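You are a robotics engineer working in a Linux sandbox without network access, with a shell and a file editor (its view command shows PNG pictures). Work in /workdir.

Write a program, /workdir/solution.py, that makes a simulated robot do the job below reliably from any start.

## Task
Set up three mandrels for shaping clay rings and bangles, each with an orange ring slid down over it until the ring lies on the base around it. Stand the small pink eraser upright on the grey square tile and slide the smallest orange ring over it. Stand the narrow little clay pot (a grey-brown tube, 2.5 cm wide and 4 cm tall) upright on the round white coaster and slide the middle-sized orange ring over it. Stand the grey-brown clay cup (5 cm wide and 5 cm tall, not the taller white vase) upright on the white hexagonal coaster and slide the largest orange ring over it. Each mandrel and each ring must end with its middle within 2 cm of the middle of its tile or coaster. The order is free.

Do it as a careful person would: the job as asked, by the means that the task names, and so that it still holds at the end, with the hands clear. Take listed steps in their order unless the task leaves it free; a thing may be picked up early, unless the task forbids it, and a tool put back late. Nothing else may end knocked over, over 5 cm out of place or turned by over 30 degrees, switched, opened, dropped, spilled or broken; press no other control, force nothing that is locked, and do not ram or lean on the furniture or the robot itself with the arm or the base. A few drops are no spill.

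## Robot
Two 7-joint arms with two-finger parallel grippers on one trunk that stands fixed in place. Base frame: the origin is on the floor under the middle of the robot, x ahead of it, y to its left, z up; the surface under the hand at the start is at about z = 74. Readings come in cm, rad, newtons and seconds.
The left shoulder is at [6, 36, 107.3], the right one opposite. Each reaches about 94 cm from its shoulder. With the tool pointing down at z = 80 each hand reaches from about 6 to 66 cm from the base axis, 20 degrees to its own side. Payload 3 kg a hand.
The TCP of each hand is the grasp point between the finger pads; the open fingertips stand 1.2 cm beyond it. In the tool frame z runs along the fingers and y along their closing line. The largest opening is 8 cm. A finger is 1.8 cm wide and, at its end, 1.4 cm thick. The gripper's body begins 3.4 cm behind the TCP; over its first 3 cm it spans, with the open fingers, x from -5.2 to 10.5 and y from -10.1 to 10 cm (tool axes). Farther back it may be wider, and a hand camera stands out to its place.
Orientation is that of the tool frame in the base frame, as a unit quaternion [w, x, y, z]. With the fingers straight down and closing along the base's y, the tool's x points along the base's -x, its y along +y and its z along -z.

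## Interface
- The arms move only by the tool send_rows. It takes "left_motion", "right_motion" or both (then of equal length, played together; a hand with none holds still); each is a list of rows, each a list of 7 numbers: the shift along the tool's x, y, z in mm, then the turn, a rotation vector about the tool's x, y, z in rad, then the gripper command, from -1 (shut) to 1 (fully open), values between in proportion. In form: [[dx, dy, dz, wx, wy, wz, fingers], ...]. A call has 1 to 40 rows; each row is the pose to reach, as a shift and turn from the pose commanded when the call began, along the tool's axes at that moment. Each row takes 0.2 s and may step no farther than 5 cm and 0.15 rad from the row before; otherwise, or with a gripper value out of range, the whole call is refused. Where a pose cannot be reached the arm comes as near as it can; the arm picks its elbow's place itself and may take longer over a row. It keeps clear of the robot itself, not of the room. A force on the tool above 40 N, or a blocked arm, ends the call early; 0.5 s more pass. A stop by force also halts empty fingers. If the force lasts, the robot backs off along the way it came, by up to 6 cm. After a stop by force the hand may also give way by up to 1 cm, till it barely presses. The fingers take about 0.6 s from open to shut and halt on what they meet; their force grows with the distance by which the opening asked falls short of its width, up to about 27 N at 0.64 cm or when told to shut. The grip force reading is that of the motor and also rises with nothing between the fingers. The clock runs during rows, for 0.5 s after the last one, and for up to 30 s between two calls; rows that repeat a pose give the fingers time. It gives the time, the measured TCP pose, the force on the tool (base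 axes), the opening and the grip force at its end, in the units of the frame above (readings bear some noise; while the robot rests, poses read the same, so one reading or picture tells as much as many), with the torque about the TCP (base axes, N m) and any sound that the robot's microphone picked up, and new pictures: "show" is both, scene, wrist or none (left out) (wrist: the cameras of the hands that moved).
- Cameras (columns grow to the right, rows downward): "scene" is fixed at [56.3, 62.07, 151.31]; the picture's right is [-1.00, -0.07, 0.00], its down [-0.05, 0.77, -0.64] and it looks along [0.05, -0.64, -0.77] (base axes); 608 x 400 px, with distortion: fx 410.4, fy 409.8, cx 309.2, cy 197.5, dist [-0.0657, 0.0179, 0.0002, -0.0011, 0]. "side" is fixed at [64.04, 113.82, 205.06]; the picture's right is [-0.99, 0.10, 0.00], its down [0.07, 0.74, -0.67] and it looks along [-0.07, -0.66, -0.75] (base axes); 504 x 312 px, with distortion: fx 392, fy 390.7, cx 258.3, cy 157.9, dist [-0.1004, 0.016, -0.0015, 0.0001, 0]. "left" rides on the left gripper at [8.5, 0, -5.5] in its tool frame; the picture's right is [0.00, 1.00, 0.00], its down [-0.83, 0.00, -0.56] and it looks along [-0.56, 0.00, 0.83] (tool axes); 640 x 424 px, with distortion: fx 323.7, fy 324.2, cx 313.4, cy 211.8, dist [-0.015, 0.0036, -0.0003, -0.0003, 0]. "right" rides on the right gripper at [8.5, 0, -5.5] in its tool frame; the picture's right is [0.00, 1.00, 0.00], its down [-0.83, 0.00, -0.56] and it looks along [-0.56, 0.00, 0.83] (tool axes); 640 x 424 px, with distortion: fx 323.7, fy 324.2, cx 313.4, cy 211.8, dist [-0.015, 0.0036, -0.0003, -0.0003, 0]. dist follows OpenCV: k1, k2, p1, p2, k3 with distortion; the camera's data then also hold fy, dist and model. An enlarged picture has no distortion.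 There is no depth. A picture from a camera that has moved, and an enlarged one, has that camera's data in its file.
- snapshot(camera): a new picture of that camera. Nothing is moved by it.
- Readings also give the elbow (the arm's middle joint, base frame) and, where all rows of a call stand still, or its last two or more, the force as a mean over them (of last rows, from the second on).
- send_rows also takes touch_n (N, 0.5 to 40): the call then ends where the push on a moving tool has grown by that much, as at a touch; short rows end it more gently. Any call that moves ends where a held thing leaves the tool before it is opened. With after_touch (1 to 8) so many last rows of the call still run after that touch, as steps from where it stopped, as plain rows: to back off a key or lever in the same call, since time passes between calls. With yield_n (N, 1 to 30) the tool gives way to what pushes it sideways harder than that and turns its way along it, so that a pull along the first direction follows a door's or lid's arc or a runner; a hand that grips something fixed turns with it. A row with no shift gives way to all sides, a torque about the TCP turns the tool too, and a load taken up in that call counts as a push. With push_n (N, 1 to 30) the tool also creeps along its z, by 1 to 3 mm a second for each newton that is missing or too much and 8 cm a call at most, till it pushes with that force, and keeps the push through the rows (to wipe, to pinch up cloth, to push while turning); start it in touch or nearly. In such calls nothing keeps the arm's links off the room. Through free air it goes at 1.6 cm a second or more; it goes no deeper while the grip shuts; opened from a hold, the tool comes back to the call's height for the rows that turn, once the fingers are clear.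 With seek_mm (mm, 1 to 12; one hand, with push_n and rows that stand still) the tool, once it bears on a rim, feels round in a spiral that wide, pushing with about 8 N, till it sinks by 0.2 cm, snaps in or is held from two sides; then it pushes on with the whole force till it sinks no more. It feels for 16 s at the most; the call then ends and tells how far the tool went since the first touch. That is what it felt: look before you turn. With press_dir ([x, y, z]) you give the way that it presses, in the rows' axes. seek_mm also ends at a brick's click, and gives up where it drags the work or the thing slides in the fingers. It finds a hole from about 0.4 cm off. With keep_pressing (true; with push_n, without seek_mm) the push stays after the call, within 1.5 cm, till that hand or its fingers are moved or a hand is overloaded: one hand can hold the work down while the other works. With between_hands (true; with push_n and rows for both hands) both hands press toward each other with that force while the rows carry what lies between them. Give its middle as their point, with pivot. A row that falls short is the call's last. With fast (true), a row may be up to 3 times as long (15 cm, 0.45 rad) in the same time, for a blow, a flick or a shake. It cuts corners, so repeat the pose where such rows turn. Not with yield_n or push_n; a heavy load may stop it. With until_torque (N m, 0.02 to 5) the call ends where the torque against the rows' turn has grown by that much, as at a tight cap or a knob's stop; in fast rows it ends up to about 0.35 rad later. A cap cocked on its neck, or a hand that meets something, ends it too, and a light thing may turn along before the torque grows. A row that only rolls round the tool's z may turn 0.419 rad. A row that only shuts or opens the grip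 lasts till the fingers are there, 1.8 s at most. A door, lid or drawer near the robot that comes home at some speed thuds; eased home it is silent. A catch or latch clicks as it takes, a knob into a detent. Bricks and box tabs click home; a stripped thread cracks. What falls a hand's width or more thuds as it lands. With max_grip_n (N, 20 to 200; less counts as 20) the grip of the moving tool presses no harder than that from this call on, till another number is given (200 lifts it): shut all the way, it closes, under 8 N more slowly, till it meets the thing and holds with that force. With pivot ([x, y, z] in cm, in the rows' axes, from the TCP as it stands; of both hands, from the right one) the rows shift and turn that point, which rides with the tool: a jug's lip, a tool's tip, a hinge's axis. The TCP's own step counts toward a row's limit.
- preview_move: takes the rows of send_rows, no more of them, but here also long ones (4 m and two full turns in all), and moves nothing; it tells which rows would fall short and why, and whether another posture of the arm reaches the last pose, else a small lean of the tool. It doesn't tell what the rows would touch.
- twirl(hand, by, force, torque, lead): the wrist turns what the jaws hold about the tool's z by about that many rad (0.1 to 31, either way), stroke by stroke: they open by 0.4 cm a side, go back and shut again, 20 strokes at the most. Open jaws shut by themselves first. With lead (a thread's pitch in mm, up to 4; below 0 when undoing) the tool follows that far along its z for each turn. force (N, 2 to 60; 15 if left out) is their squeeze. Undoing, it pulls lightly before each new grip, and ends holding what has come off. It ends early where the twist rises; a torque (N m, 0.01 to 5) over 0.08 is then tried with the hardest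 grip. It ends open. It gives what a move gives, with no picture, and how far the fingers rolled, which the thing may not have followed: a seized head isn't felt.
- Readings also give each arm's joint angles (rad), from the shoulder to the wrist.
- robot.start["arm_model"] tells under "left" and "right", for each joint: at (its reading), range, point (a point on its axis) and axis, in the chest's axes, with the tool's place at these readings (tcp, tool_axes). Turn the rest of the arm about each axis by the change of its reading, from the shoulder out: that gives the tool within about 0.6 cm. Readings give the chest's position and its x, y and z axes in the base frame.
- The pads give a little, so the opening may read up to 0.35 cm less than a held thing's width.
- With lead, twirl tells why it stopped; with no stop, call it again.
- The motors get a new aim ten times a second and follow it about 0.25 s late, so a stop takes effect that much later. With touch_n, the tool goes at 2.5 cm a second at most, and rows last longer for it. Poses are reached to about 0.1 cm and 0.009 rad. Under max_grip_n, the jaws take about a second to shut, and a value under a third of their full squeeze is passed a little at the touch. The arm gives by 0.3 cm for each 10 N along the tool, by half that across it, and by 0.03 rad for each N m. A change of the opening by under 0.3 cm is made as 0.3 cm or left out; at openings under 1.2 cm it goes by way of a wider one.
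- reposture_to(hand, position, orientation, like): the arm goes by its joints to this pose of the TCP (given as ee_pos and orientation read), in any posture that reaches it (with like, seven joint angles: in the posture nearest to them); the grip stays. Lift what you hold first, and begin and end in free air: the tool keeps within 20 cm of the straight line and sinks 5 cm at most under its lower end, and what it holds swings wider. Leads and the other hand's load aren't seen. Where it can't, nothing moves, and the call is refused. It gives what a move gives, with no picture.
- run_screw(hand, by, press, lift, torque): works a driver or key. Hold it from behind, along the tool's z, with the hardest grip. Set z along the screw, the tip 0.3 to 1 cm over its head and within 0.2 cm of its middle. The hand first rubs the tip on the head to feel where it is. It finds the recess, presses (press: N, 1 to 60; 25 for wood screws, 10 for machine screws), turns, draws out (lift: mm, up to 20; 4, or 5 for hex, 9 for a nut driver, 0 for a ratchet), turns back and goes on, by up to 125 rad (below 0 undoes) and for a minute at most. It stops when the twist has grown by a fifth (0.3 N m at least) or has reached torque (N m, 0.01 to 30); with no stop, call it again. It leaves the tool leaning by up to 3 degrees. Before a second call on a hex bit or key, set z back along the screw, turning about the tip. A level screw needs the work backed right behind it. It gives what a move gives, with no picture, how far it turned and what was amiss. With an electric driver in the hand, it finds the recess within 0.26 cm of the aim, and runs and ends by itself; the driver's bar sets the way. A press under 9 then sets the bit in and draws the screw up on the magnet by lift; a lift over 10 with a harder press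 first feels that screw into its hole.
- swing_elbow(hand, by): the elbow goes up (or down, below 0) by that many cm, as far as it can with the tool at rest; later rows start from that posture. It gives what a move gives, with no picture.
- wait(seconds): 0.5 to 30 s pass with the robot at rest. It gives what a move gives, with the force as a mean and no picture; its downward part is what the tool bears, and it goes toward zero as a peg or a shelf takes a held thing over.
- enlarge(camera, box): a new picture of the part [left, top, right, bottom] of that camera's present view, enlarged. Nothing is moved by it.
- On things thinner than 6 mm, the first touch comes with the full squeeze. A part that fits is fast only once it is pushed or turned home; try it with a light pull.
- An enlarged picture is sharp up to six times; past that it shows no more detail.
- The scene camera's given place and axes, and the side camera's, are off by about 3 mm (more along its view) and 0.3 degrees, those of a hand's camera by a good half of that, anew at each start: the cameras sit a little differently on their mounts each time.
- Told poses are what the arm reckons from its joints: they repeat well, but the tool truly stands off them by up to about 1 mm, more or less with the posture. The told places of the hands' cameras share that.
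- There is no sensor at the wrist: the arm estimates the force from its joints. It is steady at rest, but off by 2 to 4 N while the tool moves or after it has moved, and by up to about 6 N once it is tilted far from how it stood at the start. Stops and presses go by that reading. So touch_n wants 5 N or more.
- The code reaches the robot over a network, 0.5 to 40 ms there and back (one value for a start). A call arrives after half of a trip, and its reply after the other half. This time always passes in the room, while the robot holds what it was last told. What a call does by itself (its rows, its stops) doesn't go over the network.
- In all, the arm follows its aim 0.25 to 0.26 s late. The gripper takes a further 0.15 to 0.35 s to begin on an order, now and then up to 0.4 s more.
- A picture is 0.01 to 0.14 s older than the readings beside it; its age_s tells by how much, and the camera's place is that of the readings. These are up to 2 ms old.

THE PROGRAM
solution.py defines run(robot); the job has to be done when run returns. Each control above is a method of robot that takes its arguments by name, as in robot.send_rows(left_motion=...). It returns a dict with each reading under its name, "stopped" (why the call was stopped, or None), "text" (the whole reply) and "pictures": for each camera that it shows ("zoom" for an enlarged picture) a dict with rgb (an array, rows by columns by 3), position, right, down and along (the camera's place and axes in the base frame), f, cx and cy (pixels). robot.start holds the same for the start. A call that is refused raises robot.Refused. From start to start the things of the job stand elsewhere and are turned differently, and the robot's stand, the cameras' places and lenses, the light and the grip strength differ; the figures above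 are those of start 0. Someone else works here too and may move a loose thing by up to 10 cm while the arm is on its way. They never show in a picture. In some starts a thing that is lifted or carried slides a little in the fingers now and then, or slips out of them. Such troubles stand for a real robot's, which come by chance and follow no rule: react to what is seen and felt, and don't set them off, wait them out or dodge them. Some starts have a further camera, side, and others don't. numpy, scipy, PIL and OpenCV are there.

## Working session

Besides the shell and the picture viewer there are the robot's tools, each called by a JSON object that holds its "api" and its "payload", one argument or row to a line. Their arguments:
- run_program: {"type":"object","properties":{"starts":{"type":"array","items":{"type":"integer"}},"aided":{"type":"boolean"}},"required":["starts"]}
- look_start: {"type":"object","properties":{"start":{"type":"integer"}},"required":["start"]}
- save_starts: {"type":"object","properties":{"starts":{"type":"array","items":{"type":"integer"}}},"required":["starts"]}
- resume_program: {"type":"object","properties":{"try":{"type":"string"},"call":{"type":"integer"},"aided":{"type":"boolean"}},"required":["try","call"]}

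Start 0 reads:
t: 0.0
left_ee_pos: [44.83, 26.77, 102.8]
left_orientation: [0.001, 0.0, 1.0, 0.0]
left_force: [0.0, 0.0, 0.0]
left_torque: [0.0, 0.0, 0.0]
left_width: 8.02
left_finger_force: 0.0
left_joint angles: [0.105, -0.403, 0.127, 2.606, 0.061, 0.937, 0.185]
left_elbow: [0.99, 35.5, 139.59]
right_ee_pos: [54.65, -20.67, 99.18]
right_orientation: [0.0, 0.0, 1.0, 0.0]
right_force: [0.0, 0.0, 0.0]
right_torque: [0.0, 0.0, 0.0]
right_width: 8.02
right_finger_force: 0.0
right_joint angles: [0.234, -0.012, 0.072, 2.302, 0.002, 0.85, 0.305]
right_elbow: [13.48, -33.61, 139.0]
chest position: [0.0, -0.02, 107.31]
chest axes: [[1.0, -0.0002, 0.0], [0.0002, 1.0, 0.0], [0.0, 0.0, 1.0]]
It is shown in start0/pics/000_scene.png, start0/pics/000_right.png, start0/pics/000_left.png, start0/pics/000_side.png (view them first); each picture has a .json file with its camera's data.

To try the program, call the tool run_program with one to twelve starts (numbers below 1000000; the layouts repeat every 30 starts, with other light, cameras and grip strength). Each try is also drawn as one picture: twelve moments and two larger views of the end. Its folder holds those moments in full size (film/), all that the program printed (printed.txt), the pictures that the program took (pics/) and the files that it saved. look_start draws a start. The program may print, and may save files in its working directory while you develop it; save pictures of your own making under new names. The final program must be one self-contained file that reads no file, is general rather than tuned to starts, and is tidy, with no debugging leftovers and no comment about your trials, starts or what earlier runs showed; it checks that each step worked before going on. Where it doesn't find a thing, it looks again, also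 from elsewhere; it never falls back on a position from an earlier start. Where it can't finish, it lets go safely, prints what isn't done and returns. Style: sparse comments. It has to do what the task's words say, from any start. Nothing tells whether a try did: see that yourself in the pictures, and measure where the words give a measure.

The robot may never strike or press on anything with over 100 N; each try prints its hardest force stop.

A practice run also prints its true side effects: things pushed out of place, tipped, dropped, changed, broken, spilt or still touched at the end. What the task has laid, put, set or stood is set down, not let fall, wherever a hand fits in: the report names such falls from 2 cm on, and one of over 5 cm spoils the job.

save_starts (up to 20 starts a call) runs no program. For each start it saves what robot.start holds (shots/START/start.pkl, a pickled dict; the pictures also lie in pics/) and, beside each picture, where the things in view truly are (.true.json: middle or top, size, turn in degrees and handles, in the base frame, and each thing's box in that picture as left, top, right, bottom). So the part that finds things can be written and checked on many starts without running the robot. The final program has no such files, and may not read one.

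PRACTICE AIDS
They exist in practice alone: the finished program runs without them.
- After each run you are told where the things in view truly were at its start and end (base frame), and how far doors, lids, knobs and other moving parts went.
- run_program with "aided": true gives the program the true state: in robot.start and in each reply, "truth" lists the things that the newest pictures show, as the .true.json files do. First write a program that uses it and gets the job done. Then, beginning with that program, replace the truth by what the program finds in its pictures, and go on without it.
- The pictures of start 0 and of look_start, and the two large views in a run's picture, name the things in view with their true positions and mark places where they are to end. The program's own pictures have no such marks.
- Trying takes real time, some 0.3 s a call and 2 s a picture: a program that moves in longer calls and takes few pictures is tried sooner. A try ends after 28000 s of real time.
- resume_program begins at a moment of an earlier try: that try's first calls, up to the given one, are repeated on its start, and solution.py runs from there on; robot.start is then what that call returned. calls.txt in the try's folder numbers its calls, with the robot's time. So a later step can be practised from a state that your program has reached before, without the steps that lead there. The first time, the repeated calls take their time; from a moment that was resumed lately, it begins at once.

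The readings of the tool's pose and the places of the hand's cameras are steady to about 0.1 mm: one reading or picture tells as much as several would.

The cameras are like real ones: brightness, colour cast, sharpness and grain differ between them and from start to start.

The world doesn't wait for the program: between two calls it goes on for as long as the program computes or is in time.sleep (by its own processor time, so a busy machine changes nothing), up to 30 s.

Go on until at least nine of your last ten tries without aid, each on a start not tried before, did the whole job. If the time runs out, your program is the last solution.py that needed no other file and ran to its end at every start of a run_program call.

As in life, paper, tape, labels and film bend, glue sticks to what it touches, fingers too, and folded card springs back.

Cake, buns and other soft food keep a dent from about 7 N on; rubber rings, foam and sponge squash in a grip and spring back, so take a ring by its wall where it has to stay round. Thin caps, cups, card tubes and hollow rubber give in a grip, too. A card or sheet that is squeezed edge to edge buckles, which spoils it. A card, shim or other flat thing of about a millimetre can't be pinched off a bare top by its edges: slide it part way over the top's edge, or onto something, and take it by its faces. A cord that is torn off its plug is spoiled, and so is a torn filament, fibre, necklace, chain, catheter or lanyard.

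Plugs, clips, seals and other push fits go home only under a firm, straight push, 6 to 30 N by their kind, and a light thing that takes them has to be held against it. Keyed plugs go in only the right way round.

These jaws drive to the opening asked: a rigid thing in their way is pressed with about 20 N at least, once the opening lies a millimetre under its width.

```bash
cd /workdir; ls -laR . | head -50; cat start0/pics/*.json; nproc; free -g; python3 -c "import sys,cv2,scipy,numpy;print(sys.version,cv2.__version__,scipy.__version__,numpy.__version__)"
```

```text
.:
total 16
drwxr-xr-x  4 agent agent 4096 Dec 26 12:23 .
drwxr-xr-x 22 root  root  4096 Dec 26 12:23 ..
drwxr-xr-x  2 agent agent 4096 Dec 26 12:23 pics
drwxr-xr-x  3 agent agent 4096 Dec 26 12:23 start0

./pics:
total 8
drwxr-xr-x 2 agent agent 4096 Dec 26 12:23 .
drwxr-xr-x 4 agent agent 4096 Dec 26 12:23 ..

./start0:
total 12
drwxr-xr-x 3 agent agent 4096 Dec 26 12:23 .
drwxr-xr-x 4 agent agent 4096 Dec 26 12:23 ..
drwxr-xr-x 2 agent agent 4096 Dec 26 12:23 pics

./start0/pics:
total 1368
drwxr-xr-x 2 agent agent   4096 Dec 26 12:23 .
drwxr-xr-x 3 agent agent   4096 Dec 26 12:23 ..
-rw-r--r-- 1 agent agent    272 Jan  1  1970 000_left.json
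-rw-r--r-- 1 agent agent 361903 Jan  1  1970 000_left.png
-rw-r--r-- 1 agent agent    275 Jan  1  1970 000_right.json
-rw-r--r-- 1 agent agent 399306 Jan  1  1970 000_right.png
-rw-r--r-- 1 agent agent    275 Jan  1  1970 000_scene.json
-rw-r--r-- 1 agent agent 378622 Jan  1  1970 000_scene.png
-rw-r--r-- 1 agent agent    274 Jan  1  1970 000_side.json
-rw-r--r-- 1 agent agent 227316 Jan  1  1970 000_side.png
{"position": [36.36, 26.72, 108.26], "right": [0.0007, 1.0, -0.0017], "down": [0.8265, 0.0003, 0.5629], "along": [0.5629, -0.0019, -0.8265], "f": 323.7, "cx": 313.4, "cy": 211.8, "fy": 324.2, "dist": [-0.015, 0.0036, -0.0003, -0.0003, 0], "model": "radial", "age_s": 0.05}{"position": [46.15, -20.62, 104.58], "right": [0.0011, 1.0, -0.0011], "down": [0.8268, -0.0003, 0.5625], "along": [0.5625, -0.0015, -0.8268], "f": 323.7, "cx": 313.4, "cy": 211.8, "fy": 324.2, "dist": [-0.015, 0.0036, -0.0003, -0.0003, 0], "model": "radial", "age_s": 0.036}{"position": [56.3, 62.07, 151.31], "right": [-0.9975, -0.0707, 0.0], "down": [-0.0542, 0.7655, -0.6411], "along": [0.0453, -0.6395, -0.7674], "f": 410.4, "cx": 309.2, "cy": 197.5, "fy": 409.8, "dist": [-0.0657, 0.0179, 0.0002, -0.0011, 0], "model": "radial", "age_s": 0.053}{"position": [64.04, 113.82, 205.06], "right": [-0.995, 0.0997, 0.0], "down": [0.0744, 0.7417, -0.6666], "along": [-0.0665, -0.6632, -0.7454], "f": 392.0, "cx": 258.3, "cy": 157.9, "fy": 390.7, "dist": [-0.1004, 0.016, -0.0015, 0.0001, 0], "model": "radial", "age_s": 0.035}2
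               total        used        free      shared  buff/cache   available
Mem:               3           0           3           0           0           3
Swap:              0           0           0
3.13.15 (main, Aug  5 2026, 12:25:43) [GCC 15.3.0] 4.12.0 1.16.1 2.3.5
```

View /workdir/start0/pics/000_scene.png

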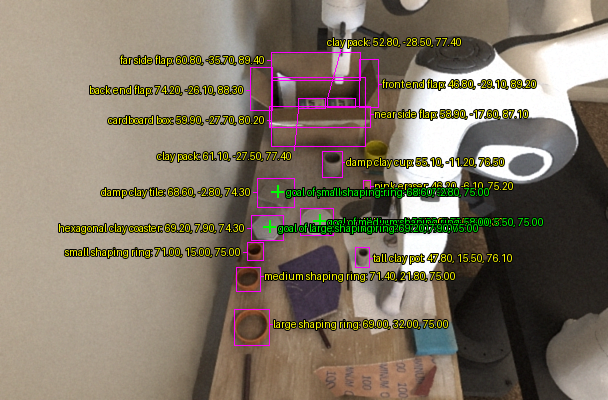

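View /workdir/start0/pics/000_right.png

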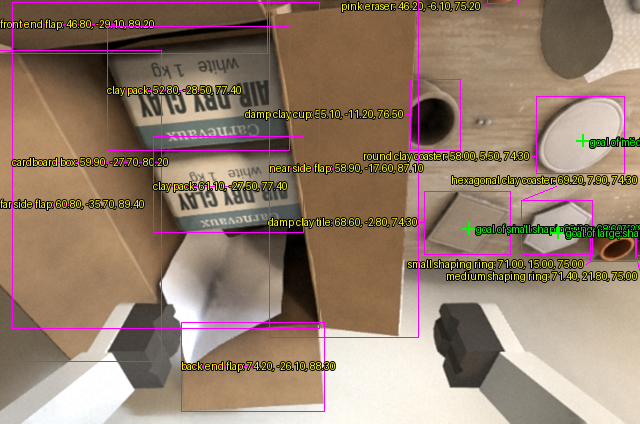

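View /workdir/start0/pics/000_left.png

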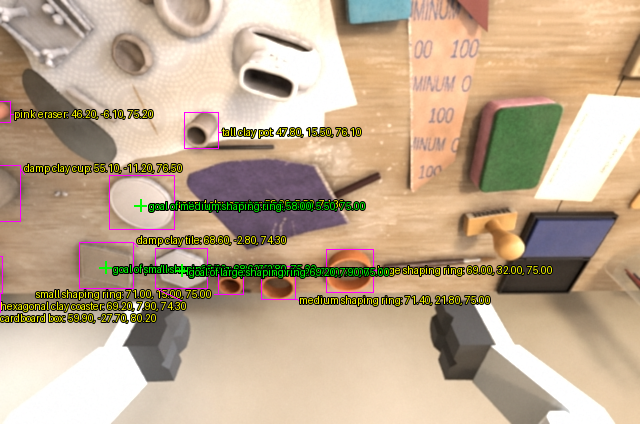

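View /workdir/start0/pics/000_side.png

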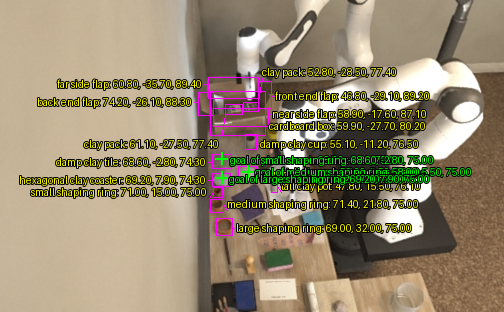

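{"api": "save_starts", "payload": {
  "starts": [0,1,2,3,4,5,6,7,8,9,10,11,12,13,14,15,16,17,18,19]
}}

```text
shots/0: start.pkl, pics/000_scene.true.json, pics/000_right.true.json, pics/000_left.true.json, pics/000_side.true.json
shots/1: start.pkl, pics/000_scene.true.json, pics/000_right.true.json, pics/000_left.true.json, pics/000_side.true.json
shots/2: start.pkl, pics/000_scene.true.json, pics/000_right.true.json, pics/000_left.true.json, pics/000_side.true.json
shots/3: start.pkl, pics/000_scene.true.json, pics/000_right.true.json, pics/000_left.true.json, pics/000_side.true.json
shots/4: start.pkl, pics/000_scene.true.json, pics/000_right.true.json, pics/000_left.true.json, pics/000_side.true.json
shots/5: start.pkl, pics/000_scene.true.json, pics/000_right.true.json, pics/000_left.true.json, pics/000_side.true.json
shots/6: start.pkl, pics/000_scene.true.json, pics/000_right.true.json, pics/000_left.true.json, pics/000_side.true.json
shots/7: start.pkl, pics/000_scene.true.json, pics/000_right.true.json, pics/000_left.true.json, pics/000_side.true.json
shots/8: start.pkl, pics/000_scene.true.json, pics/000_right.true.json, pics/000_left.true.json, pics/000_side.true.json
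shots/9: start.pkl, pics/000_scene.true.json, pics/000_right.true.json, pics/000_left.true.json, pics/000_side.true.json
shots/10: start.pkl, pics/000_scene.true.json, pics/000_right.true.json, pics/000_left.true.json, pics/000_side.true.json
shots/11: start.pkl, pics/000_scene.true.json, pics/000_right.true.json, pics/000_left.true.json, pics/000_side.true.json
shots/12: start.pkl, pics/000_scene.true.json, pics/000_right.true.json, pics/000_left.true.json, pics/000_side.true.json
shots/13: start.pkl, pics/000_scene.true.json, pics/000_right.true.json, pics/000_left.true.json, pics/000_side.true.json
shots/14: start.pkl, pics/000_scene.true.json, pics/000_right.true.json, pics/000_left.true.json, pics/000_side.true.json
shots/15: start.pkl, pics/000_scene.true.json, pics/000_right.true.json, pics/000_left.true.json, pics/000_side.true.json
shots/16: start.pkl, pics/000_scene.true.json, pics/000_right.true.json, pics/000_left.true.json, pics/000_side.true.json
shots/17: start.pkl, pics/000_scene.true.json, pics/000_right.true.json, pics/000_left.true.json, pics/000_side.true.json
shots/18: start.pkl, pics/000_scene.true.json, pics/000_right.true.json, pics/000_left.true.json, pics/000_side.true.json
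shots/19: start.pkl, pics/000_scene.true.json, pics/000_right.true.json, pics/000_left.true.json, pics/000_side.true.json
```

```bash
cd /workdir; ls -R shots/0 shots/1; cat shots/0/pics/000_scene.true.json; echo; python3 -c "
import pickle
d=pickle.load(open('shots/0/start.pkl','rb'))
for k,v in d.items():
    if k=='pictures':
        for c,p in v.items(): print(c,{a:(b if a!='rgb' else b.shape) for a,b in p.items()})
    else: print(k,v)
"
```

```text
shots/0:
pics
start.pkl

shots/0/pics:
000_left.json
000_left.png
000_left.true.json
000_right.json
000_right.png
000_right.true.json
000_scene.json
000_scene.png
000_scene.true.json
000_side.json
000_side.png
000_side.true.json

shots/1:
pics
start.pkl

shots/1/pics:
000_left.json
000_left.png
000_left.true.json
000_right.json
000_right.png
000_right.true.json
000_scene.json
000_scene.png
000_scene.true.json
000_side.json
000_side.png
000_side.true.json
{"time_s": 0.0, "things": [{"name": "pink eraser", "centre": [46.2, -6.1, 75.2], "size": [1.7, 1.7, 2.4], "yaw": 74.0, "tilt": 0, "foot_top_z": [74.0, 76.4], "box": [363, 180, 370, 190]}, {"name": "damp clay tile", "centre": [68.6, -2.8, 74.3], "size": [6.9, 6.9, 0.7], "yaw": -110.0, "tilt": 0, "foot_top_z": [74.0, 74.7], "box": [257, 178, 294, 207]}, {"name": "small shaping ring", "centre": [71.0, 15.0, 75.0], "size": [3.4, 3.4, 2.0], "yaw": -90.0, "tilt": 0, "foot_top_z": [74.0, 76.0], "box": [247, 242, 263, 260]}, {"name": "tall clay pot", "centre": [47.8, 15.5, 76.1], "size": [2.5, 2.5, 4.0], "yaw": 77.0, "tilt": 0, "foot_top_z": [74.1, 78.1], "box": [355, 247, 369, 267]}, {"name": "round clay coaster", "centre": [58.0, 5.5, 74.3], "size": [7.6, 7.7, 0.7], "yaw": -90.0, "tilt": 0, "foot_top_z": [74.0, 74.7], "box": [300, 208, 333, 235]}, {"name": "medium shaping ring",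 "centre": [71.4, 21.8, 75.0], "size": [4.8, 4.8, 2.0], "yaw": -52.0, "tilt": 0, "foot_top_z": [74.0, 76.0], "box": [236, 267, 260, 291]}, {"name": "damp clay cup", "centre": [55.1, -11.2, 76.5], "size": [5.0, 4.9, 5.1], "yaw": -104.0, "tilt": 0, "foot_top_z": [74.0, 79.1], "box": [322, 151, 342, 177]}, {"name": "hexagonal clay coaster", "centre": [69.2, 7.9, 74.3], "size": [7.6, 6.7, 0.7], "yaw": -1.0, "tilt": 0, "foot_top_z": [74.0, 74.7], "box": [251, 215, 283, 240]}, {"name": "large shaping ring", "centre": [69.0, 32.0, 75.0], "size": [6.4, 6.4, 2.0], "yaw": -90.0, "tilt": 0, "foot_top_z": [74.0, 76.0], "box": [234, 309, 269, 345]}, {"name": "near side flap", "centre": [58.9, -17.6, 87.1], "handles": [[58.5, -15.4, 87.6]], "moves": "turns", "axis": [-0.99, -0.11, 0.0], "pivot": [59.1, -21.1, 86.4], "now": 78.0, "shut_open": [-90.0, 78.0], "box": [269, 106, 370, 127]}, {"name": "front end flap", "centre": [46.8, -29.1, 89.2], "handles": [[45.9, -29.2, 91.5]], "moves": "turns", "axis": [0.11, -0.99, 0.0], "pivot": [48.0, -29.0, 86.1], "now": 22.0, "shut_open": [-90.0, 22.0], "box": [359, 59, 378, 107]}, {"name": "far side flap", "centre": [60.8, -35.7, 89.4], "handles": [[60.9, -36.8, 91.6]], "moves": "turns", "axis": [0.99, 0.11, 0.0], "pivot": [60.6, -34.3, 86.4], "now": 26.0, "shut_open": [-90.0, 26.0], "box": [271, 52, 360, 80]}, {"name": "cardboard box", "centre": [59.9, -27.7, 80.2], "size": [13.6, 24.2, 12.4], "yaw": -84.0, "tilt": 0, "foot_top_z": [74.0, 86.4], "box": [271, 77, 365, 146]}, {"name": "back end flap", "centre": [74.2, -26.1, 88.3], "handles": [[76.0, -25.9, 90.0]], "moves": "turns", "axis": [-0.11, 0.99, 0.0], "pivot": [71.7, -26.3, 86.1], "now": 48.0, "shut_open": [-90.0, 48.0], "box": [250, 67, 272, 110]}, {"name": "clay pack", "centre": [52.8,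 -28.5, 77.4], "size": [12.5, 7.5, 6.0], "yaw": -85.0, "tilt": 0, "foot_top_z": [74.4, 80.4], "box": [327, 98, 355, 107]}, {"name": "clay pack", "centre": [61.1, -27.5, 77.4], "size": [12.5, 7.5, 6.0], "yaw": -83.0, "tilt": 0, "foot_top_z": [74.4, 80.4], "box": [298, 98, 325, 108]}]}
stopped None
text t: 0.0
left_ee_pos: [44.83, 26.77, 102.8]
left_orientation: [0.001, 0.0, 1.0, 0.0]
left_force: [0.0, 0.0, 0.0]
left_torque: [0.0, 0.0, 0.0]
left_width: 8.02
left_finger_force: 0.0
left_joint angles: [0.105, -0.403, 0.127, 2.606, 0.061, 0.937, 0.185]
left_elbow: [0.99, 35.5, 139.59]
right_ee_pos: [54.65, -20.67, 99.18]
right_orientation: [0.0, 0.0, 1.0, 0.0]
right_force: [0.0, 0.0, 0.0]
right_torque: [0.0, 0.0, 0.0]
right_width: 8.02
right_finger_force: 0.0
right_joint angles: [0.234, -0.012, 0.072, 2.302, 0.002, 0.85, 0.305]
right_elbow: [13.48, -33.61, 139.0]
chest position: [0.0, -0.02, 107.31]
chest axes: [[1.0, -0.0002, 0.0], [0.0002, 1.0, 0.0], [0.0, 0.0, 1.0]]
t 0.0
left_ee_pos [44.83, 26.77, 102.8]
left_orientation [0.001, 0.0, 1.0, 0.0]
left_force [0.0, 0.0, 0.0]
left_torque [0.0, 0.0, 0.0]
left_width 8.02
left_finger_force 0.0
left_joint angles [0.105, -0.403, 0.127, 2.606, 0.061, 0.937, 0.185]
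left_elbow [0.99, 35.5, 139.59]
right_ee_pos [54.65, -20.67, 99.18]
right_orientation [0.0, 0.0, 1.0, 0.0]
right_force [0.0, 0.0, 0.0]
right_torque [0.0, 0.0, 0.0]
right_width 8.02
right_finger_force 0.0
right_joint angles [0.234, -0.012, 0.072, 2.302, 0.002, 0.85, 0.305]
right_elbow [13.48, -33.61, 139.0]
chest position [0.0, -0.02, 107.31]
chest axes [[1.0, -0.0002, 0.0], [0.0002, 1.0, 0.0], [0.0, 0.0, 1.0]]
scene {'position': array([ 56.3 ,  62.07, 151.31]), 'right': array([-0.9975, -0.0707,  0.    ]), 'down': array([-0.0542,  0.7655, -0.6411]), 'along': array([ 0.0453, -0.6395, -0.7674]), 'f': 410.4, 'cx': 309.2, 'cy': 197.5, 'fy': 409.8, 'dist': array([-0.0657,  0.0179,  0.0002, -0.0011,  0.    ]), 'model': 'radial', 'age_s': 0.053, 'rgb': (400, 608, 3)}
right {'position': array([ 46.15, -20.62, 104.58]), 'right': array([ 0.0011,  1.    , -0.0011]), 'down': array([ 8.268e-01, -3.000e-04,  5.625e-01]), 'along': array([ 0.5625, -0.0015, -0.8268]), 'f': 323.7, 'cx': 313.4, 'cy': 211.8, 'fy': 324.2, 'dist': array([-0.015 ,  0.0036, -0.0003, -0.0003,  0.    ]), 'model': 'radial', 'age_s': 0.036, 'rgb': (424, 640, 3)}
left {'position': array([ 36.36,  26.72, 108.26]), 'right': array([ 7.0e-04,  1.0e+00, -1.7e-03]), 'down': array([8.265e-01, 3.000e-04, 5.629e-01]), 'along': array([ 0.5629, -0.0019, -0.8265]), 'f': 323.7, 'cx': 313.4, 'cy': 211.8, 'fy': 324.2, 'dist': array([-0.015 ,  0.0036, -0.0003, -0.0003,  0.    ]), 'model': 'radial', 'age_s': 0.05, 'rgb': (424, 640, 3)}
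side {'position': array([ 64.04, 113.82, 205.06]), 'right': array([-0.995 ,  0.0997,  0.    ]), 'down': array([ 0.0744,  0.7417, -0.6666]), 'along': array([-0.0665, -0.6632, -0.7454]), 'f': 392.0, 'cx': 258.3, 'cy': 157.9, 'fy': 390.7, 'dist': array([-1.004e-01,  1.600e-02, -1.500e-03,  1.000e-04,  0.000e+00]), 'model': 'radial', 'age_s': 0.035, 'rgb': (312, 504, 3)}
arm_model {'left': {'at': [0.10437, -0.40387, 0.12671, 2.60543, 0.06196, 0.93689, 0.18431], 'range': [[-2.86234, 2.86234], [-1.72788, 1.72788], [-2.86234, 2.86234], [0.10472, 3.03687], [-2.86234, 2.86234], [-0.57596, 3.12414], [-3.64774, 2.07694]], 'point': [[6.0, 36.0, 0.0], [6.0, 36.0, 0.0], [-6.35, 37.29, 29.06], [1.03, 35.47, 32.27], [36.16, 28.4, 16.2], [36.16, 28.4, 16.2], [44.82, 26.78, 5.51]], 'axis': [[0.0, 0.0, -1.0], [0.1042, 0.9946, 0.0], [0.3908, -0.0409, -0.9196], [0.2189, 0.9745, 0.0496], [-0.7926, 0.1479, 0.5915], [0.1833, 0.9831, -0.0002], [-0.0009, 0.0004, 1.0]], 'slides': [False, False, False, False, False, False, False], 'tcp': [44.83, 26.78, -4.49], 'tool_axes': [[-1.0, 0.0, -0.0009], [0.0, 1.0, -0.0004], [0.0009, -0.0004, -1.0]]}, 'right': {'at': [0.23457, -0.01134, 0.07103, 2.30209, 0.00105, 0.85067, 0.30508], 'range': [[-2.86234, 2.86234], [-1.72788, 1.72788], [-2.86234, 2.86234], [0.10472, 3.03687], [-2.86234, 2.86234], [-0.57596, 3.12414], [-3.64774, 2.07694]], 'point': [[6.0, -36.0, 0.0], [6.0, -36.0, 0.0], [5.65, -36.08, 31.6], [13.52, -33.6, 31.69], [46.24, -23.29, 12.58], [46.24, -23.29, 12.58], [54.64, -20.65, 1.88]], 'axis': [[0.0, 0.0, 1.0], [-0.2325, 0.9726, 0.0], [-0.0111, -0.0027, 0.9999], [-0.3009, 0.9537, -0.0008], [0.7172, 0.2257, -0.6593], [-0.3002, 0.9539, 0.0], [0.0003, 0.0001, -1.0]], 'slides': [False, False, False, False, False, False, False], 'tcp': [54.64, -20.65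, -8.12], 'tool_axes': [[-1.0, 0.0002, -0.0003], [0.0002, 1.0, 0.0001], [0.0003, 0.0001, -1.0]]}}
```

{"api": "save_starts", "payload": {
  "starts": [20,21,22,23,24,25,26,27,28,29,30,31,32,33,34,35,36,37,38,39]
}}

```text
shots/20: start.pkl, pics/000_scene.true.json, pics/000_right.true.json, pics/000_left.true.json, pics/000_side.true.json
shots/21: start.pkl, pics/000_scene.true.json, pics/000_right.true.json, pics/000_left.true.json, pics/000_side.true.json
shots/22: start.pkl, pics/000_scene.true.json, pics/000_right.true.json, pics/000_left.true.json, pics/000_side.true.json
shots/23: start.pkl, pics/000_scene.true.json, pics/000_right.true.json, pics/000_left.true.json, pics/000_side.true.json
shots/24: start.pkl, pics/000_scene.true.json, pics/000_right.true.json, pics/000_left.true.json, pics/000_side.true.json
shots/25: start.pkl, pics/000_scene.true.json, pics/000_right.true.json, pics/000_left.true.json, pics/000_side.true.json
shots/26: start.pkl, pics/000_scene.true.json, pics/000_right.true.json, pics/000_left.true.json, pics/000_side.true.json
shots/27: start.pkl, pics/000_scene.true.json, pics/000_right.true.json, pics/000_left.true.json, pics/000_side.true.json
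shots/28: start.pkl, pics/000_scene.true.json, pics/000_right.true.json, pics/000_left.true.json, pics/000_side.true.json
shots/29: start.pkl, pics/000_scene.true.json, pics/000_right.true.json, pics/000_left.true.json, pics/000_side.true.json
shots/30: start.pkl, pics/000_scene.true.json, pics/000_right.true.json, pics/000_left.true.json, pics/000_side.true.json
shots/31: start.pkl, pics/000_scene.true.json, pics/000_right.true.json, pics/000_left.true.json, pics/000_side.true.json
shots/32: start.pkl, pics/000_scene.true.json, pics/000_right.true.json, pics/000_left.true.json, pics/000_side.true.json
shots/33: start.pkl, pics/000_scene.true.json, pics/000_right.true.json, pics/000_left.true.json, pics/000_side.true.json
shots/34: start.pkl, pics/000_scene.true.json, pics/000_right.true.json, pics/000_left.true.json, pics/000_side.true.json
shots/35: start.pkl, pics/000_scene.true.json, pics/000_right.true.json, pics/000_left.true.json, pics/000_side.true.json
shots/36: start.pkl, pics/000_scene.true.json, pics/000_right.true.json, pics/000_left.true.json, pics/000_side.true.json
shots/37: start.pkl, pics/000_scene.true.json, pics/000_right.true.json, pics/000_left.true.json, pics/000_side.true.json
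shots/38: start.pkl, pics/000_scene.true.json, pics/000_right.true.json, pics/000_left.true.json, pics/000_side.true.json
shots/39: start.pkl, pics/000_scene.true.json, pics/000_right.true.json, pics/000_left.true.json, pics/000_side.true.json
```

```bash
cd /workdir; mkdir -p dev; cat > dev/summ.py <<'E'
import json,glob,pickle,os,numpy as np
names=['pink eraser','tall clay pot','damp clay cup','damp clay tile','round clay coaster','hexagonal clay coaster','small shaping ring','medium shaping ring','large shaping ring','cardboard box']
allnames=set()
for s in range(40):
    T={}
    for f in glob.glob(f'shots/{s}/pics/*.true.json'):
        for t in json.load(open(f))['things']:
            T[t['name']]=t; allnames.add(t['name'])
    d=pickle.load(open(f'shots/{s}/start.pkl','rb'))
    print(s,list(d['pictures']),d['left_ee_pos'],d['right_ee_pos'],d['chest position'], d['pictures']['scene']['position'])
    for n in names:
        if n in T: print('    ',n,T[n]['centre'],T[n]['size'],T[n]['yaw'],T[n]['tilt'],T[n]['foot_top_z'])
        else: print('    ',n,'MISSING')
print(allnames)
E
python3 dev/summ.py > dev/summ.txt; head -130 dev/summ.txt; tail -1 dev/summ.txt
```

```text
0 ['scene', 'right', 'left', 'side'] [44.83, 26.77, 102.8] [54.65, -20.67, 99.18] [0.0, -0.02, 107.31] [ 56.3   62.07 151.31]
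     pink eraser [46.2, -6.1, 75.2] [1.7, 1.7, 2.4] 74.0 0 [74.0, 76.4]
     tall clay pot [47.8, 15.5, 76.1] [2.5, 2.5, 4.0] 77.0 0 [74.1, 78.1]
     damp clay cup [55.1, -11.2, 76.5] [5.0, 4.9, 5.1] -104.0 0 [74.0, 79.1]
     damp clay tile [68.6, -2.8, 74.3] [6.9, 6.9, 0.7] -110.0 0 [74.0, 74.7]
     round clay coaster [58.0, 5.5, 74.3] [7.6, 7.7, 0.7] -90.0 0 [74.0, 74.7]
     hexagonal clay coaster [69.2, 7.9, 74.3] [7.6, 6.7, 0.7] -1.0 0 [74.0, 74.7]
     small shaping ring [71.0, 15.0, 75.0] [3.4, 3.4, 2.0] -90.0 0 [74.0, 76.0]
     medium shaping ring [71.4, 21.8, 75.0] [4.8, 4.8, 2.0] -52.0 0 [74.0, 76.0]
     large shaping ring [69.0, 32.0, 75.0] [6.4, 6.4, 2.0] -90.0 0 [74.0, 76.0]
     cardboard box [59.9, -27.7, 80.2] [13.6, 24.2, 12.4] -84.0 0 [74.0, 86.4]
1 ['scene', 'right', 'left', 'side'] [54.91, 29.98, 98.58] [63.33, -22.68, 98.97] [0.01, 0.01, 107.29] [ 50.84  -8.21 173.79]
     pink eraser [44.5, -17.9, 75.2] [1.7, 1.7, 2.4] -90.0 0 [74.0, 76.4]
     tall clay pot [37.2, 9.0, 76.1] [2.5, 2.5, 4.0] -90.0 0 [74.1, 78.1]
     damp clay cup [31.0, -11.0, 76.6] [5.0, 4.9, 5.1] -90.0 1 [74.0, 79.1]
     damp clay tile [57.5, -9.0, 74.3] [6.9, 6.9, 0.7] -90.0 0 [74.0, 74.7]
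     round clay coaster [53.0, 0.5, 74.3] [7.6, 7.7, 0.7] -90.0 0 [74.0, 74.7]
     hexagonal clay coaster [63.0, 0.0, 74.3] [7.6, 6.7, 0.7] -90.0 0 [74.0, 74.7]
     small shaping ring [66.0, 10.0, 75.0] [3.4, 3.4, 2.0] -90.0 0 [74.0, 76.0]
     medium shaping ring [66.0, 18.0, 75.0] [4.8, 4.8, 2.0] -90.0 0 [74.0, 76.0]
     large shaping ring [64.0, 27.0, 75.0] [6.4, 6.4, 2.0] -90.0 0 [74.0, 76.0]
     cardboard box [54.9, -32.7, 80.2] [13.6, 24.2, 12.4] -84.0 0 [74.0, 86.4]
2 ['scene', 'right', 'left', 'side'] [60.01, 27.57, 105.72] [55.94, -16.8, 101.51] [-0.0, -0.01, 107.29] [ 49.41 107.52 150.35]
     pink eraser [44.5, -17.9, 75.2] [1.7, 1.7, 2.4] -90.0 0 [74.0, 76.4]
     tall clay pot [37.2, 9.0, 76.1] [2.5, 2.5, 4.0] -90.0 0 [74.1, 78.1]
     damp clay cup [31.0, -11.0, 76.6] [5.0, 4.9, 5.1] -90.0 1 [74.0, 79.1]
     damp clay tile [57.5, -9.0, 74.3] [6.9, 6.9, 0.7] -90.0 0 [74.0, 74.7]
     round clay coaster [53.0, 0.5, 74.3] [7.6, 7.7, 0.7] -90.0 0 [74.0, 74.7]
     hexagonal clay coaster [63.0, 0.0, 74.3] [7.6, 6.7, 0.7] -90.0 0 [74.0, 74.7]
     small shaping ring [66.0, 10.0, 75.0] [3.4, 3.4, 2.0] -90.0 0 [74.0, 76.0]
     medium shaping ring [66.0, 18.0, 75.0] [4.8, 4.8, 2.0] -90.0 0 [74.0, 76.0]
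     large shaping ring [64.0, 27.0, 75.0] [6.4, 6.4, 2.0] -90.0 0 [74.0, 76.0]
     cardboard box [54.9, -32.7, 80.2] [13.6, 24.2, 12.4] -84.0 0 [74.0, 86.4]
3 ['scene', 'right', 'left', 'side'] [58.47, 27.4, 102.24] [58.88, -27.25, 102.58] [0.01, -0.0, 107.3] [ 36.26  64.85 148.87]
     pink eraser [44.5, -17.9, 75.2] [1.7, 1.7, 2.4] -90.0 0 [74.0, 76.4]
     tall clay pot [37.2, 9.0, 76.1] [2.5, 2.5, 4.0] -90.0 0 [74.1, 78.1]
     damp clay cup [31.0, -11.0, 76.6] [5.0, 4.9, 5.1] -90.0 1 [74.0, 79.1]
     damp clay tile [57.5, -9.0, 74.3] [6.9, 6.9, 0.7] -90.0 0 [74.0, 74.7]
     round clay coaster [53.0, 0.5, 74.3] [7.6, 7.7, 0.7] -90.0 0 [74.0, 74.7]
     hexagonal clay coaster [63.0, 0.0, 74.3] [7.6, 6.7, 0.7] -90.0 0 [74.0, 74.7]
     small shaping ring [66.0, 10.0, 75.0] [3.4, 3.4, 2.0] -90.0 0 [74.0, 76.0]
     medium shaping ring [66.0, 18.0, 75.0] [4.8, 4.8, 2.0] -90.0 0 [74.0, 76.0]
     large shaping ring [64.0, 27.0, 75.0] [6.4, 6.4, 2.0] -90.0 0 [74.0, 76.0]
     cardboard box [54.9, -32.7, 80.2] [13.6, 24.2, 12.4] -84.0 0 [74.0, 86.4]
4 ['scene', 'right', 'left', 'side'] [50.9, 32.69, 99.27] [58.18, -13.95, 103.0] [-0.01, -0.0, 107.29] [ 16.41 -65.41 138.38]
     pink eraser [37.2, -19.8, 75.2] [1.7, 1.7, 2.4] 104.0 0 [74.0, 76.4]
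     tall clay pot [49.9, 15.1, 76.1] [2.5, 2.5, 4.0] 156.0 0 [74.1, 78.1]
     damp clay cup [41.0, -6.0, 76.6] [5.0, 4.9, 5.1] -90.0 1 [74.0, 79.1]
     damp clay tile [70.6, -6.0, 74.3] [6.9, 6.9, 0.7] -120.0 0 [74.0, 74.7]
     round clay coaster [63.0, 5.5, 74.3] [7.6, 7.7, 0.7] -90.0 0 [74.0, 74.7]
     hexagonal clay coaster [76.4, 6.3, 74.3] [7.6, 6.7, 0.7] 76.0 0 [74.0, 74.7]
     small shaping ring [78.2, 16.6, 75.0] [3.4, 3.4, 2.0] 166.0 0 [74.0, 76.0]
     medium shaping ring [76.0, 23.0, 75.0] [4.8, 4.8, 2.0] -90.0 0 [74.0, 76.0]
     large shaping ring [74.0, 32.0, 75.0] [6.4, 6.4, 2.0] -90.0 0 [74.0, 76.0]
     cardboard box MISSING
5 ['scene', 'right', 'left', 'side'] [49.92, 29.11, 107.17] [55.28, -14.25, 100.2] [-0.0, 0.0, 107.3] [ 60.97  53.11 158.05]
     pink eraser [68.3, -12.7, 75.2] [1.7, 1.7, 2.4] 0.0 0 [74.0, 76.4]
     tall clay pot [28.3, 19.8, 76.1] [2.5, 2.5, 4.0] -87.0 2 [74.1, 78.1]
     damp clay cup [31.0, -11.0, 76.6] [5.0, 4.9, 5.1] -90.0 1 [74.0, 79.1]
     damp clay tile [57.3, -13.6, 74.3] [6.9, 6.9, 0.7] -68.0 0 [74.0, 74.7]
     round clay coaster [53.0, 0.5, 74.3] [7.6, 7.7, 0.7] -90.0 0 [74.0, 74.7]
     hexagonal clay coaster [63.0, 0.0, 74.3] [7.6, 6.7, 0.7] -90.0 0 [74.0, 74.7]
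     small shaping ring [68.3, 10.4, 75.0] [3.4, 3.4, 2.0] 162.0 0 [74.0, 76.0]
     medium shaping ring [66.3, 19.4, 75.0] [4.8, 4.8, 2.0] 68.0 0 [74.0, 76.0]
     large shaping ring [64.0, 27.0, 75.0] [6.4, 6.4, 2.0] -90.0 0 [74.0, 76.0]
     cardboard box MISSING
6 ['scene', 'right', 'left', 'side'] [43.4, 30.02, 97.47] [48.2, -5.12, 103.49] [0.01, -0.0, 107.29] [ 68.16  73.95 152.33]
     pink eraser [52.0, -2.5, 75.2] [1.7, 1.7, 2.4] -22.0 0 [74.0, 76.4]
     tall clay pot [51.3, 18.8, 76.1] [2.5, 2.5, 4.0] 94.0 0 [74.1, 78.1]
     damp clay cup [41.0, -1.0, 76.6] [5.0, 4.9, 5.1] -90.0 1 [74.0, 79.1]
     damp clay tile [70.0, -0.8, 74.3] [6.9, 6.9, 0.7] -5.0 0 [74.0, 74.7]
     round clay coaster [63.0, 10.5, 74.3] [7.6, 7.7, 0.7] -90.0 0 [74.0, 74.7]
     hexagonal clay coaster [77.0, 10.5, 74.3] [7.6, 6.7, 0.7] 0.0 0 [74.0, 74.7]
     small shaping ring [76.7, 20.8, 75.0] [3.4, 3.4, 2.0] 56.0 0 [74.0, 76.0]
     medium shaping ring [74.1, 29.2, 75.0] [4.8, 4.8, 2.0] 162.0 0 [74.0, 76.0]
     large shaping ring [74.0, 37.0, 75.0] [6.4, 6.4, 2.0] -90.0 0 [74.0, 76.0]
     cardboard box MISSING
7 ['scene', 'right', 'left', 'side'] [57.92, 19.51, 98.35] [62.23, -22.02, 101.1] [0.01, 0.01, 107.29] [ 57.22 125.74 198.65]
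     pink eraser [53.5, -33.5, 75.2] [1.7, 1.7, 2.4] -33.0 0 [74.0, 76.4]
     tall clay pot [55.8, 14.6, 76.1] [2.5, 2.5, 4.0] 96.0 0 [74.1, 78.1]
     damp clay cup [42.2, -5.6, 76.5] [5.0, 4.9, 5.1] -6.0 0 [74.0, 79.1]
     damp clay tile [67.1, -10.3, 74.3] [6.9, 6.9, 0.7] -109.0 0 [74.0, 74.7]
     round clay coaster [68.0, 5.5, 74.3] [7.6, 7.7, 0.7] -90.0 0 [74.0, 74.7]
     hexagonal clay coaster [81.4, 0.8, 74.3] [7.6, 6.7, 0.7] 173.0 0 [74.0, 74.7]
     small shaping ring [81.6, -8.0, 75.0] [3.4, 3.4, 2.0] 130.0 0 [74.0, 76.0]
     medium shaping ring [82.4, 16.5, 75.0] [4.8, 4.8, 2.0] 87.0 0 [74.0, 76.0]
     large shaping ring [81.6, 29.6, 75.0] [6.4, 6.4, 2.0] -137.0 0 [74.0, 76.0]
     cardboard box [69.9, -27.7, 80.2] [13.6, 24.2, 12.4] -84.0 0 [74.0, 86.4]
8 ['scene', 'right', 'left', 'side'] [53.36, 34.4, 100.55] [60.97, -17.34, 100.29] [0.01, -0.0, 107.28] [ 12.49  61.75 155.68]
     pink eraser [53.8, -9.3, 75.2] [1.7, 1.7, 2.4] 77.0 0 [74.0, 76.4]
     tall clay pot [38.9, 20.4, 76.1] [2.5, 2.5, 4.0] 71.0 0 [74.1, 78.1]
     damp clay cup [31.0, -1.0, 76.6] [5.0, 4.9, 5.1] -90.0 1 [74.0, 79.1]
     damp clay tile [61.2, -2.4, 74.3] [6.9, 6.9, 0.7] 4.0 0 [74.0, 74.7]
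     round clay coaster [53.0, 10.5, 74.3] [7.6, 7.7, 0.7] -90.0 0 [74.0, 74.7]
     hexagonal clay coaster [63.0, 10.0, 74.3] [7.6, 6.7, 0.7] -90.0 0 [74.0, 74.7]
     small shaping ring [64.6, 17.9, 75.0] [3.4, 3.4, 2.0] -116.0 0 [74.0, 76.0]
     medium shaping ring [66.0, 28.0, 75.0] [4.8, 4.8, 2.0] -90.0 0 [74.0, 76.0]
     large shaping ring [64.0, 37.0, 75.0] [6.4, 6.4, 2.0] -90.0 0 [74.0, 76.0]
     cardboard box [54.9, -22.7, 80.2] [13.6, 24.2, 12.4] -84.0 0 [74.0, 86.4]
9 ['scene', 'right', 'left', 'side'] [61.63, 30.37, 101.5] [61.74, -21.71, 104.07] [0.0, 0.01, 107.31] [  1.58 -57.25 141.28]
     pink eraser [43.9, -31.0, 75.2] [1.7, 1.7, 2.4] 117.0 0 [74.0, 76.4]
     tall clay pot [51.2, 7.5, 76.1] [2.5, 2.5, 4.0] -131.0 0 [74.1, 78.1]
     damp clay cup [41.0, -11.0, 76.6] [5.0, 4.9, 5.1] -90.0 1 [74.0, 79.1]
     damp clay tile [76.0, -11.0, 74.3] [6.9, 6.9, 0.7] 123.0 0 [74.0, 74.7]
     round clay coaster [63.0, 0.5, 74.3] [7.6, 7.7, 0.7] -90.0 0 [74.0, 74.7]
     hexagonal clay coaster [73.0, 0.0, 74.3] [7.6, 6.7, 0.7] -90.0 0 [74.0, 74.7]
     small shaping ring [73.4, 11.2, 75.0] [3.4, 3.4, 2.0] 145.0 0 [74.0, 76.0]
     medium shaping ring [76.7, 18.8, 75.0] [4.8, 4.8, 2.0] 128.0 0 [74.0, 76.0]
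     large shaping ring [74.0, 27.0, 75.0] [6.4, 6.4, 2.0] -90.0 0 [74.0, 76.0]
     cardboard box [64.9, -32.7, 80.2] [13.6, 24.2, 12.4] -84.0 0 [74.0, 86.4]
10 ['scene', 'right', 'left', 'side'] [60.29, 29.45, 99.34] [56.36, -28.03, 99.5] [0.02, 0.0, 107.3] [ 21.56 103.18 152.34]
     pink eraser [49.3, -13.7, 75.2] [1.7, 1.7, 2.4] 180.0 0 [74.0, 76.4]
     tall clay pot [42.9, 10.2, 76.1] [2.5, 2.5, 4.0] -154.0 0 [74.1, 78.1]
     damp clay cup [33.9, -32.0, 76.5] [5.0, 4.9, 5.1] 50.0 0 [74.0, 79.1]
     damp clay tile [57.1, -15.8, 74.3] [6.9, 6.9, 0.7] 101.0 0 [74.0, 74.7]
     round clay coaster [53.0, 0.5, 74.3] [7.6, 7.7, 0.7] -90.0 0 [74.0, 74.7]
     hexagonal clay coaster [64.5, 0.6, 74.3] [7.6, 6.7, 0.7] -158.0 0 [74.0, 74.7]
     small shaping ring [66.0, 10.0, 75.0] [3.4, 3.4, 2.0] -90.0 0 [74.0, 76.0]
     medium shaping ring [65.3, 16.0, 75.0] [4.8, 4.8, 2.0] 8.0 0 [74.0, 76.0]
     large shaping ring [65.2, 24.5, 75.0] [6.4, 6.4, 2.0] 31.0 0 [74.0, 76.0]
     cardboard box [54.9, -32.7, 80.2] [13.6, 24.2, 12.4] -84.0 0 [74.0, 86.4]
11 ['scene', 'right', 'left', 'side'] [55.33, 32.18, 103.93] [61.97, -25.22, 100.49] [-0.02, 0.01, 107.29] [ 17.09  76.33 136.11]
     pink eraser [59.2, -19.8, 75.2] [1.7, 1.7, 2.4] 146.0 0 [74.0, 76.4]
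     tall clay pot [41.1, 7.0, 76.1] [2.5, 2.5, 4.0] 137.0 0 [74.1, 78.1]
     damp clay cup [31.0, -11.0, 76.6] [5.0, 4.9, 5.1] -90.0 1 [74.0, 79.1]
     damp clay tile [67.1, -15.7, 74.3] [6.9, 6.9, 0.7] -3.0 0 [74.0, 74.7]
     round clay coaster [54.4, 0.7, 74.3] [7.6, 7.7, 0.7] -3.0 0 [74.0, 74.7]
     hexagonal clay coaster [63.0, 0.0, 74.3] [7.6, 6.7, 0.7] -90.0 0 [74.0, 74.7]
     small shaping ring [65.1, 7.1, 75.0] [3.4, 3.4, 2.0] 163.0 0 [74.0, 76.0]
     medium shaping ring [63.8, 18.9, 75.0] [4.8, 4.8, 2.0] -79.0 0 [74.0, 76.0]
{'yellow slip cup', 'damp clay tile', 'medium shaping ring', 'large shaping ring', 'emery cloth', 'clay stopper', 'ball stylus', 'back end flap', 'hexagonal clay coaster', 'sanding sponge', 'round clay coaster', 'damp clay cup', 'cardboard box', 'clay chiminea', 'pink sponge', 'paper towel', 'far side flap', 'sandpaper', 'clay pack', 'green clay shaper', 'clay crumb', 'round sponge', 'maroon paint brush', 'clay pinch bowl', 'front end flap', 'near side flap', 'packing paper', 'rubber stamp', 'tall clay pot', 'small shaping ring', 'steel modelling tool', 'pink eraser'}
```

```bash
cd /workdir; cat > dev/summ2.py <<'E'
import json,glob,pickle,os,numpy as np
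names=['pink eraser','tall clay pot','damp clay cup','damp clay tile','round clay coaster','hexagonal clay coaster','small shaping ring','medium shaping ring','large shaping ring','cardboard box']
print(names)
for s in range(40):
    T={}
    for f in glob.glob(f'shots/{s}/pics/*.true.json'):
        for t in json.load(open(f))['things']:
            T[t['name']]=t
    d=pickle.load(open(f'shots/{s}/start.pkl','rb'))
    print('%2d'%s,len(d['pictures']),' '.join(('%4.0f,%-4.0f'%tuple(T[n]['centre'][:2])+('*' if T[n]['tilt']>5 else ' ')) if n in T else '    --    ' for n in names), T['damp clay tile']['foot_top_z'], [n for n in T if n not in names and 'flap' not in n and 'pack' not in n])
E
python3 dev/summ2.py
cat > dev/mont.py <<'E'
import sys,pickle,numpy as np,cv2
cam=sys.argv[1]; ss=[int(a) for a in sys.argv[3:]]
ims=[]
for s in ss:
    d=pickle.load(open(f'shots/{s}/start.pkl','rb'))
    im=d['pictures'][cam]['rgb'][:,:,::-1].copy()
    im=cv2.resize(im,(640,424))
    cv2.putText(im,str(s),(5,25),0,0.9,(0,255,0),2); ims.append(im)
while len(ims)%3: ims.append(ims[0]*0)
cv2.imwrite(sys.argv[2],np.vstack([np.hstack(ims[i:i+3]) for i in range(0,len(ims),3)]))
E
python3 dev/mont.py scene dev/m1.png 0 1 2 3 4 5 6 7 8;python3 dev/mont.py left dev/m2.png 0 1 2 3 4 5 6 7 8;python3 dev/mont.py right dev/m3.png 0 1 2 3 4 5 6 7 8
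```

```text
['pink eraser', 'tall clay pot', 'damp clay cup', 'damp clay tile', 'round clay coaster', 'hexagonal clay coaster', 'small shaping ring', 'medium shaping ring', 'large shaping ring', 'cardboard box']
 0 4   46,-6      48,16      55,-11     69,-3      58,6       69,8       71,15      71,22      69,32      60,-28   [74.0, 74.7] []
 1 4   44,-18     37,9       31,-11     58,-9      53,0       63,0       66,10      66,18      64,27      55,-33   [74.0, 74.7] ['ball stylus']
 2 4   44,-18     37,9       31,-11     58,-9      53,0       63,0       66,10      66,18      64,27      55,-33   [74.0, 74.7] ['clay crumb']
 3 4   44,-18     37,9       31,-11     58,-9      53,0       63,0       66,10      66,18      64,27      55,-33   [74.0, 74.7] []
 4 4   37,-20     50,15      41,-6      71,-6      63,6       76,6       78,17      76,23      74,32        --     [74.0, 74.7] ['clay chiminea', 'emery cloth', 'sanding sponge', 'ball stylus']
 5 4   68,-13     28,20      31,-11     57,-14     53,0       63,0       68,10      66,19      64,27        --     [74.0, 74.7] ['clay crumb']
 6 4   52,-2      51,19      41,-1      70,-1      63,10      77,10      77,21      74,29      74,37        --     [74.0, 74.7] ['clay chiminea', 'sanding sponge', 'paper towel', 'clay pinch bowl', 'clay stopper']
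 7 4   54,-34     56,15      42,-6      67,-10     68,6       81,1       82,-8      82,16      82,30      70,-28   [74.0, 74.7] ['clay chiminea', 'steel modelling tool']
 8 4   54,-9      39,20      31,-1      61,-2      53,10      63,10      65,18      66,28      64,37      55,-23   [74.0, 74.7] ['ball stylus']
 9 4   44,-31     51,8       41,-11     76,-11     63,0       73,0       73,11      77,19      74,27      65,-33   [74.0, 74.7] ['ball stylus']
10 4   49,-14     43,10      34,-32     57,-16     53,0       64,1       66,10      65,16      65,24      55,-33   [74.0, 74.7] []
11 4   59,-20     41,7       31,-11     67,-16     54,1       63,0       65,7       64,19      64,27      55,-33   [74.0, 74.7] []
12 4   31,-29     32,9       26,-11     58,-18     48,0       45,-17     61,10      61,18      60,26        --     [74.0, 74.7] ['sandpaper', 'ball stylus']
13 4   36,-33     44,7       49,-16     60,-16     53,0       67,-4      61,4       67,6       65,19      55,-33   [74.0, 74.7] ['clay chiminea']
14 4   44,-18     37,9       31,-11     58,-9      53,0       63,0       66,10      66,18      64,27      55,-33   [74.0, 74.7] ['ball stylus']
15 4   64,-16     41,10      28,-29     56,-16     53,0       63,-3      63,13      68,19      64,27      55,-33   [74.0, 74.7] []
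16 4   46,-6      38,12      30,-11     49,-17     48,0       59,-6      59,5       59,19      59,27        --     [74.0, 74.7] ['sandpaper', 'ball stylus', 'steel modelling tool']
17 4   55,-20     49,10      40,-31     66,-16     58,0       68,2       68,10      69,18      69,27        --     [74.0, 74.7] ['clay chiminea', 'ball stylus', 'steel modelling tool', 'paper towel']
18 4   59,-12     28,25      31,-6      58,-4      53,6       66,5       64,14      66,23      64,32        --     [74.0, 74.7] ['clay chiminea', 'ball stylus', 'emery cloth']
19 4   51,-13     48,14      38,-35     64,-12     58,0       70,0       71,11      70,18      69,27      60,-33   [74.0, 74.7] ['ball stylus']
20 4   31,-3      46,12      36,-6      67,-9      61,2       72,6       71,15      69,24      69,32      60,-28   [74.0, 74.7] []
21 4   36,-34     41,9       31,-11     61,-12     53,-2      66,-1      66,10      67,16      64,27      55,-33   [74.0, 74.7] []
22 4   55,-15     47,7       36,-11     65,-18     58,0       72,-4      68,12      72,19      69,27      60,-33   [74.0, 74.7] []
23 4   50,-16     43,10      31,-11     64,-14     53,0       63,-2      66,6       56,35      67,18      55,-33   [74.0, 74.7] []
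24 4   22,-18     32,14      26,-6      51,-10     48,6       58,5       58,14      50,39      59,32        --     [74.0, 74.7] ['ball stylus', 'clay crumb', 'maroon paint brush']
25 4   73,-11     45,15      36,-25     64,-13     58,6       67,5       69,-4      72,22      69,32        --     [74.0, 74.7] ['clay chiminea', 'steel modelling tool', 'paper towel']
26 4   40,-8      32,19      26,-1      52,1       48,10      58,10      61,20      61,28      59,37      50,-23   [74.0, 74.7] ['rubber stamp', 'maroon paint brush', 'ball stylus']
27 4   30,-26     41,17      31,-1      63,-1      54,9       65,12      65,22      66,28      66,36      55,-23   [74.0, 74.7] ['ball stylus']
28 4   61,-5      46,19      36,-1      70,-2      58,10      68,10      72,19      71,26      69,37        --     [74.0, 74.7] ['yellow slip cup', 'round sponge', 'clay chiminea', 'green clay shaper']
29 4   64,-16     37,9       30,-28     57,-18     53,0       63,0       66,10      68,20      64,27        --     [74.0, 74.7] ['ball stylus', 'sandpaper']
30 4   46,-6      48,16      55,-11     69,-3      58,6       69,8       71,15      71,22      69,32        --     [74.0, 74.7] ['rubber stamp', 'ball stylus', 'pink sponge']
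31 4   44,-18     37,9       31,-11     58,-9      53,0       63,0       66,10      66,18      64,27      55,-33   [74.0, 74.7] []
32 4   44,-18     37,9       31,-11     58,-9      53,0       63,0       66,10      66,18      64,27        --     [74.0, 74.7] ['rubber stamp', 'ball stylus', 'maroon paint brush', 'clay crumb']
33 4   44,-18     37,9       31,-11     58,-9      53,0       63,0       66,10      66,18      64,27      55,-33   [74.0, 74.7] ['ball stylus']
34 4   37,-20     50,15      41,-6      71,-6      63,6       76,6       78,17      76,23      74,32        --     [74.0, 74.7] ['yellow slip cup', 'round sponge', 'green clay shaper']
35 4   68,-13     28,20      31,-11     57,-14     53,0       63,0       68,10      66,19      64,27      55,-33   [74.0, 74.7] ['ball stylus']
36 4   52,-2      51,19      41,-1      70,-1      63,10      77,10      77,21      74,29      74,37      65,-23   [74.0, 74.7] ['clay chiminea']
37 4   54,-34     56,15      42,-6      67,-10     68,6       81,1       82,-8      82,16      82,30      70,-28   [74.0, 74.7] []
38 4   54,-9      39,20      31,-1      61,-2      53,10      63,10      65,18      66,28      64,37      55,-23   [74.0, 74.7] ['clay chiminea']
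39 4   44,-31     51,8       41,-11     76,-11     63,0       73,0       73,11      77,19      74,27      65,-33   [74.0, 74.7] []
```

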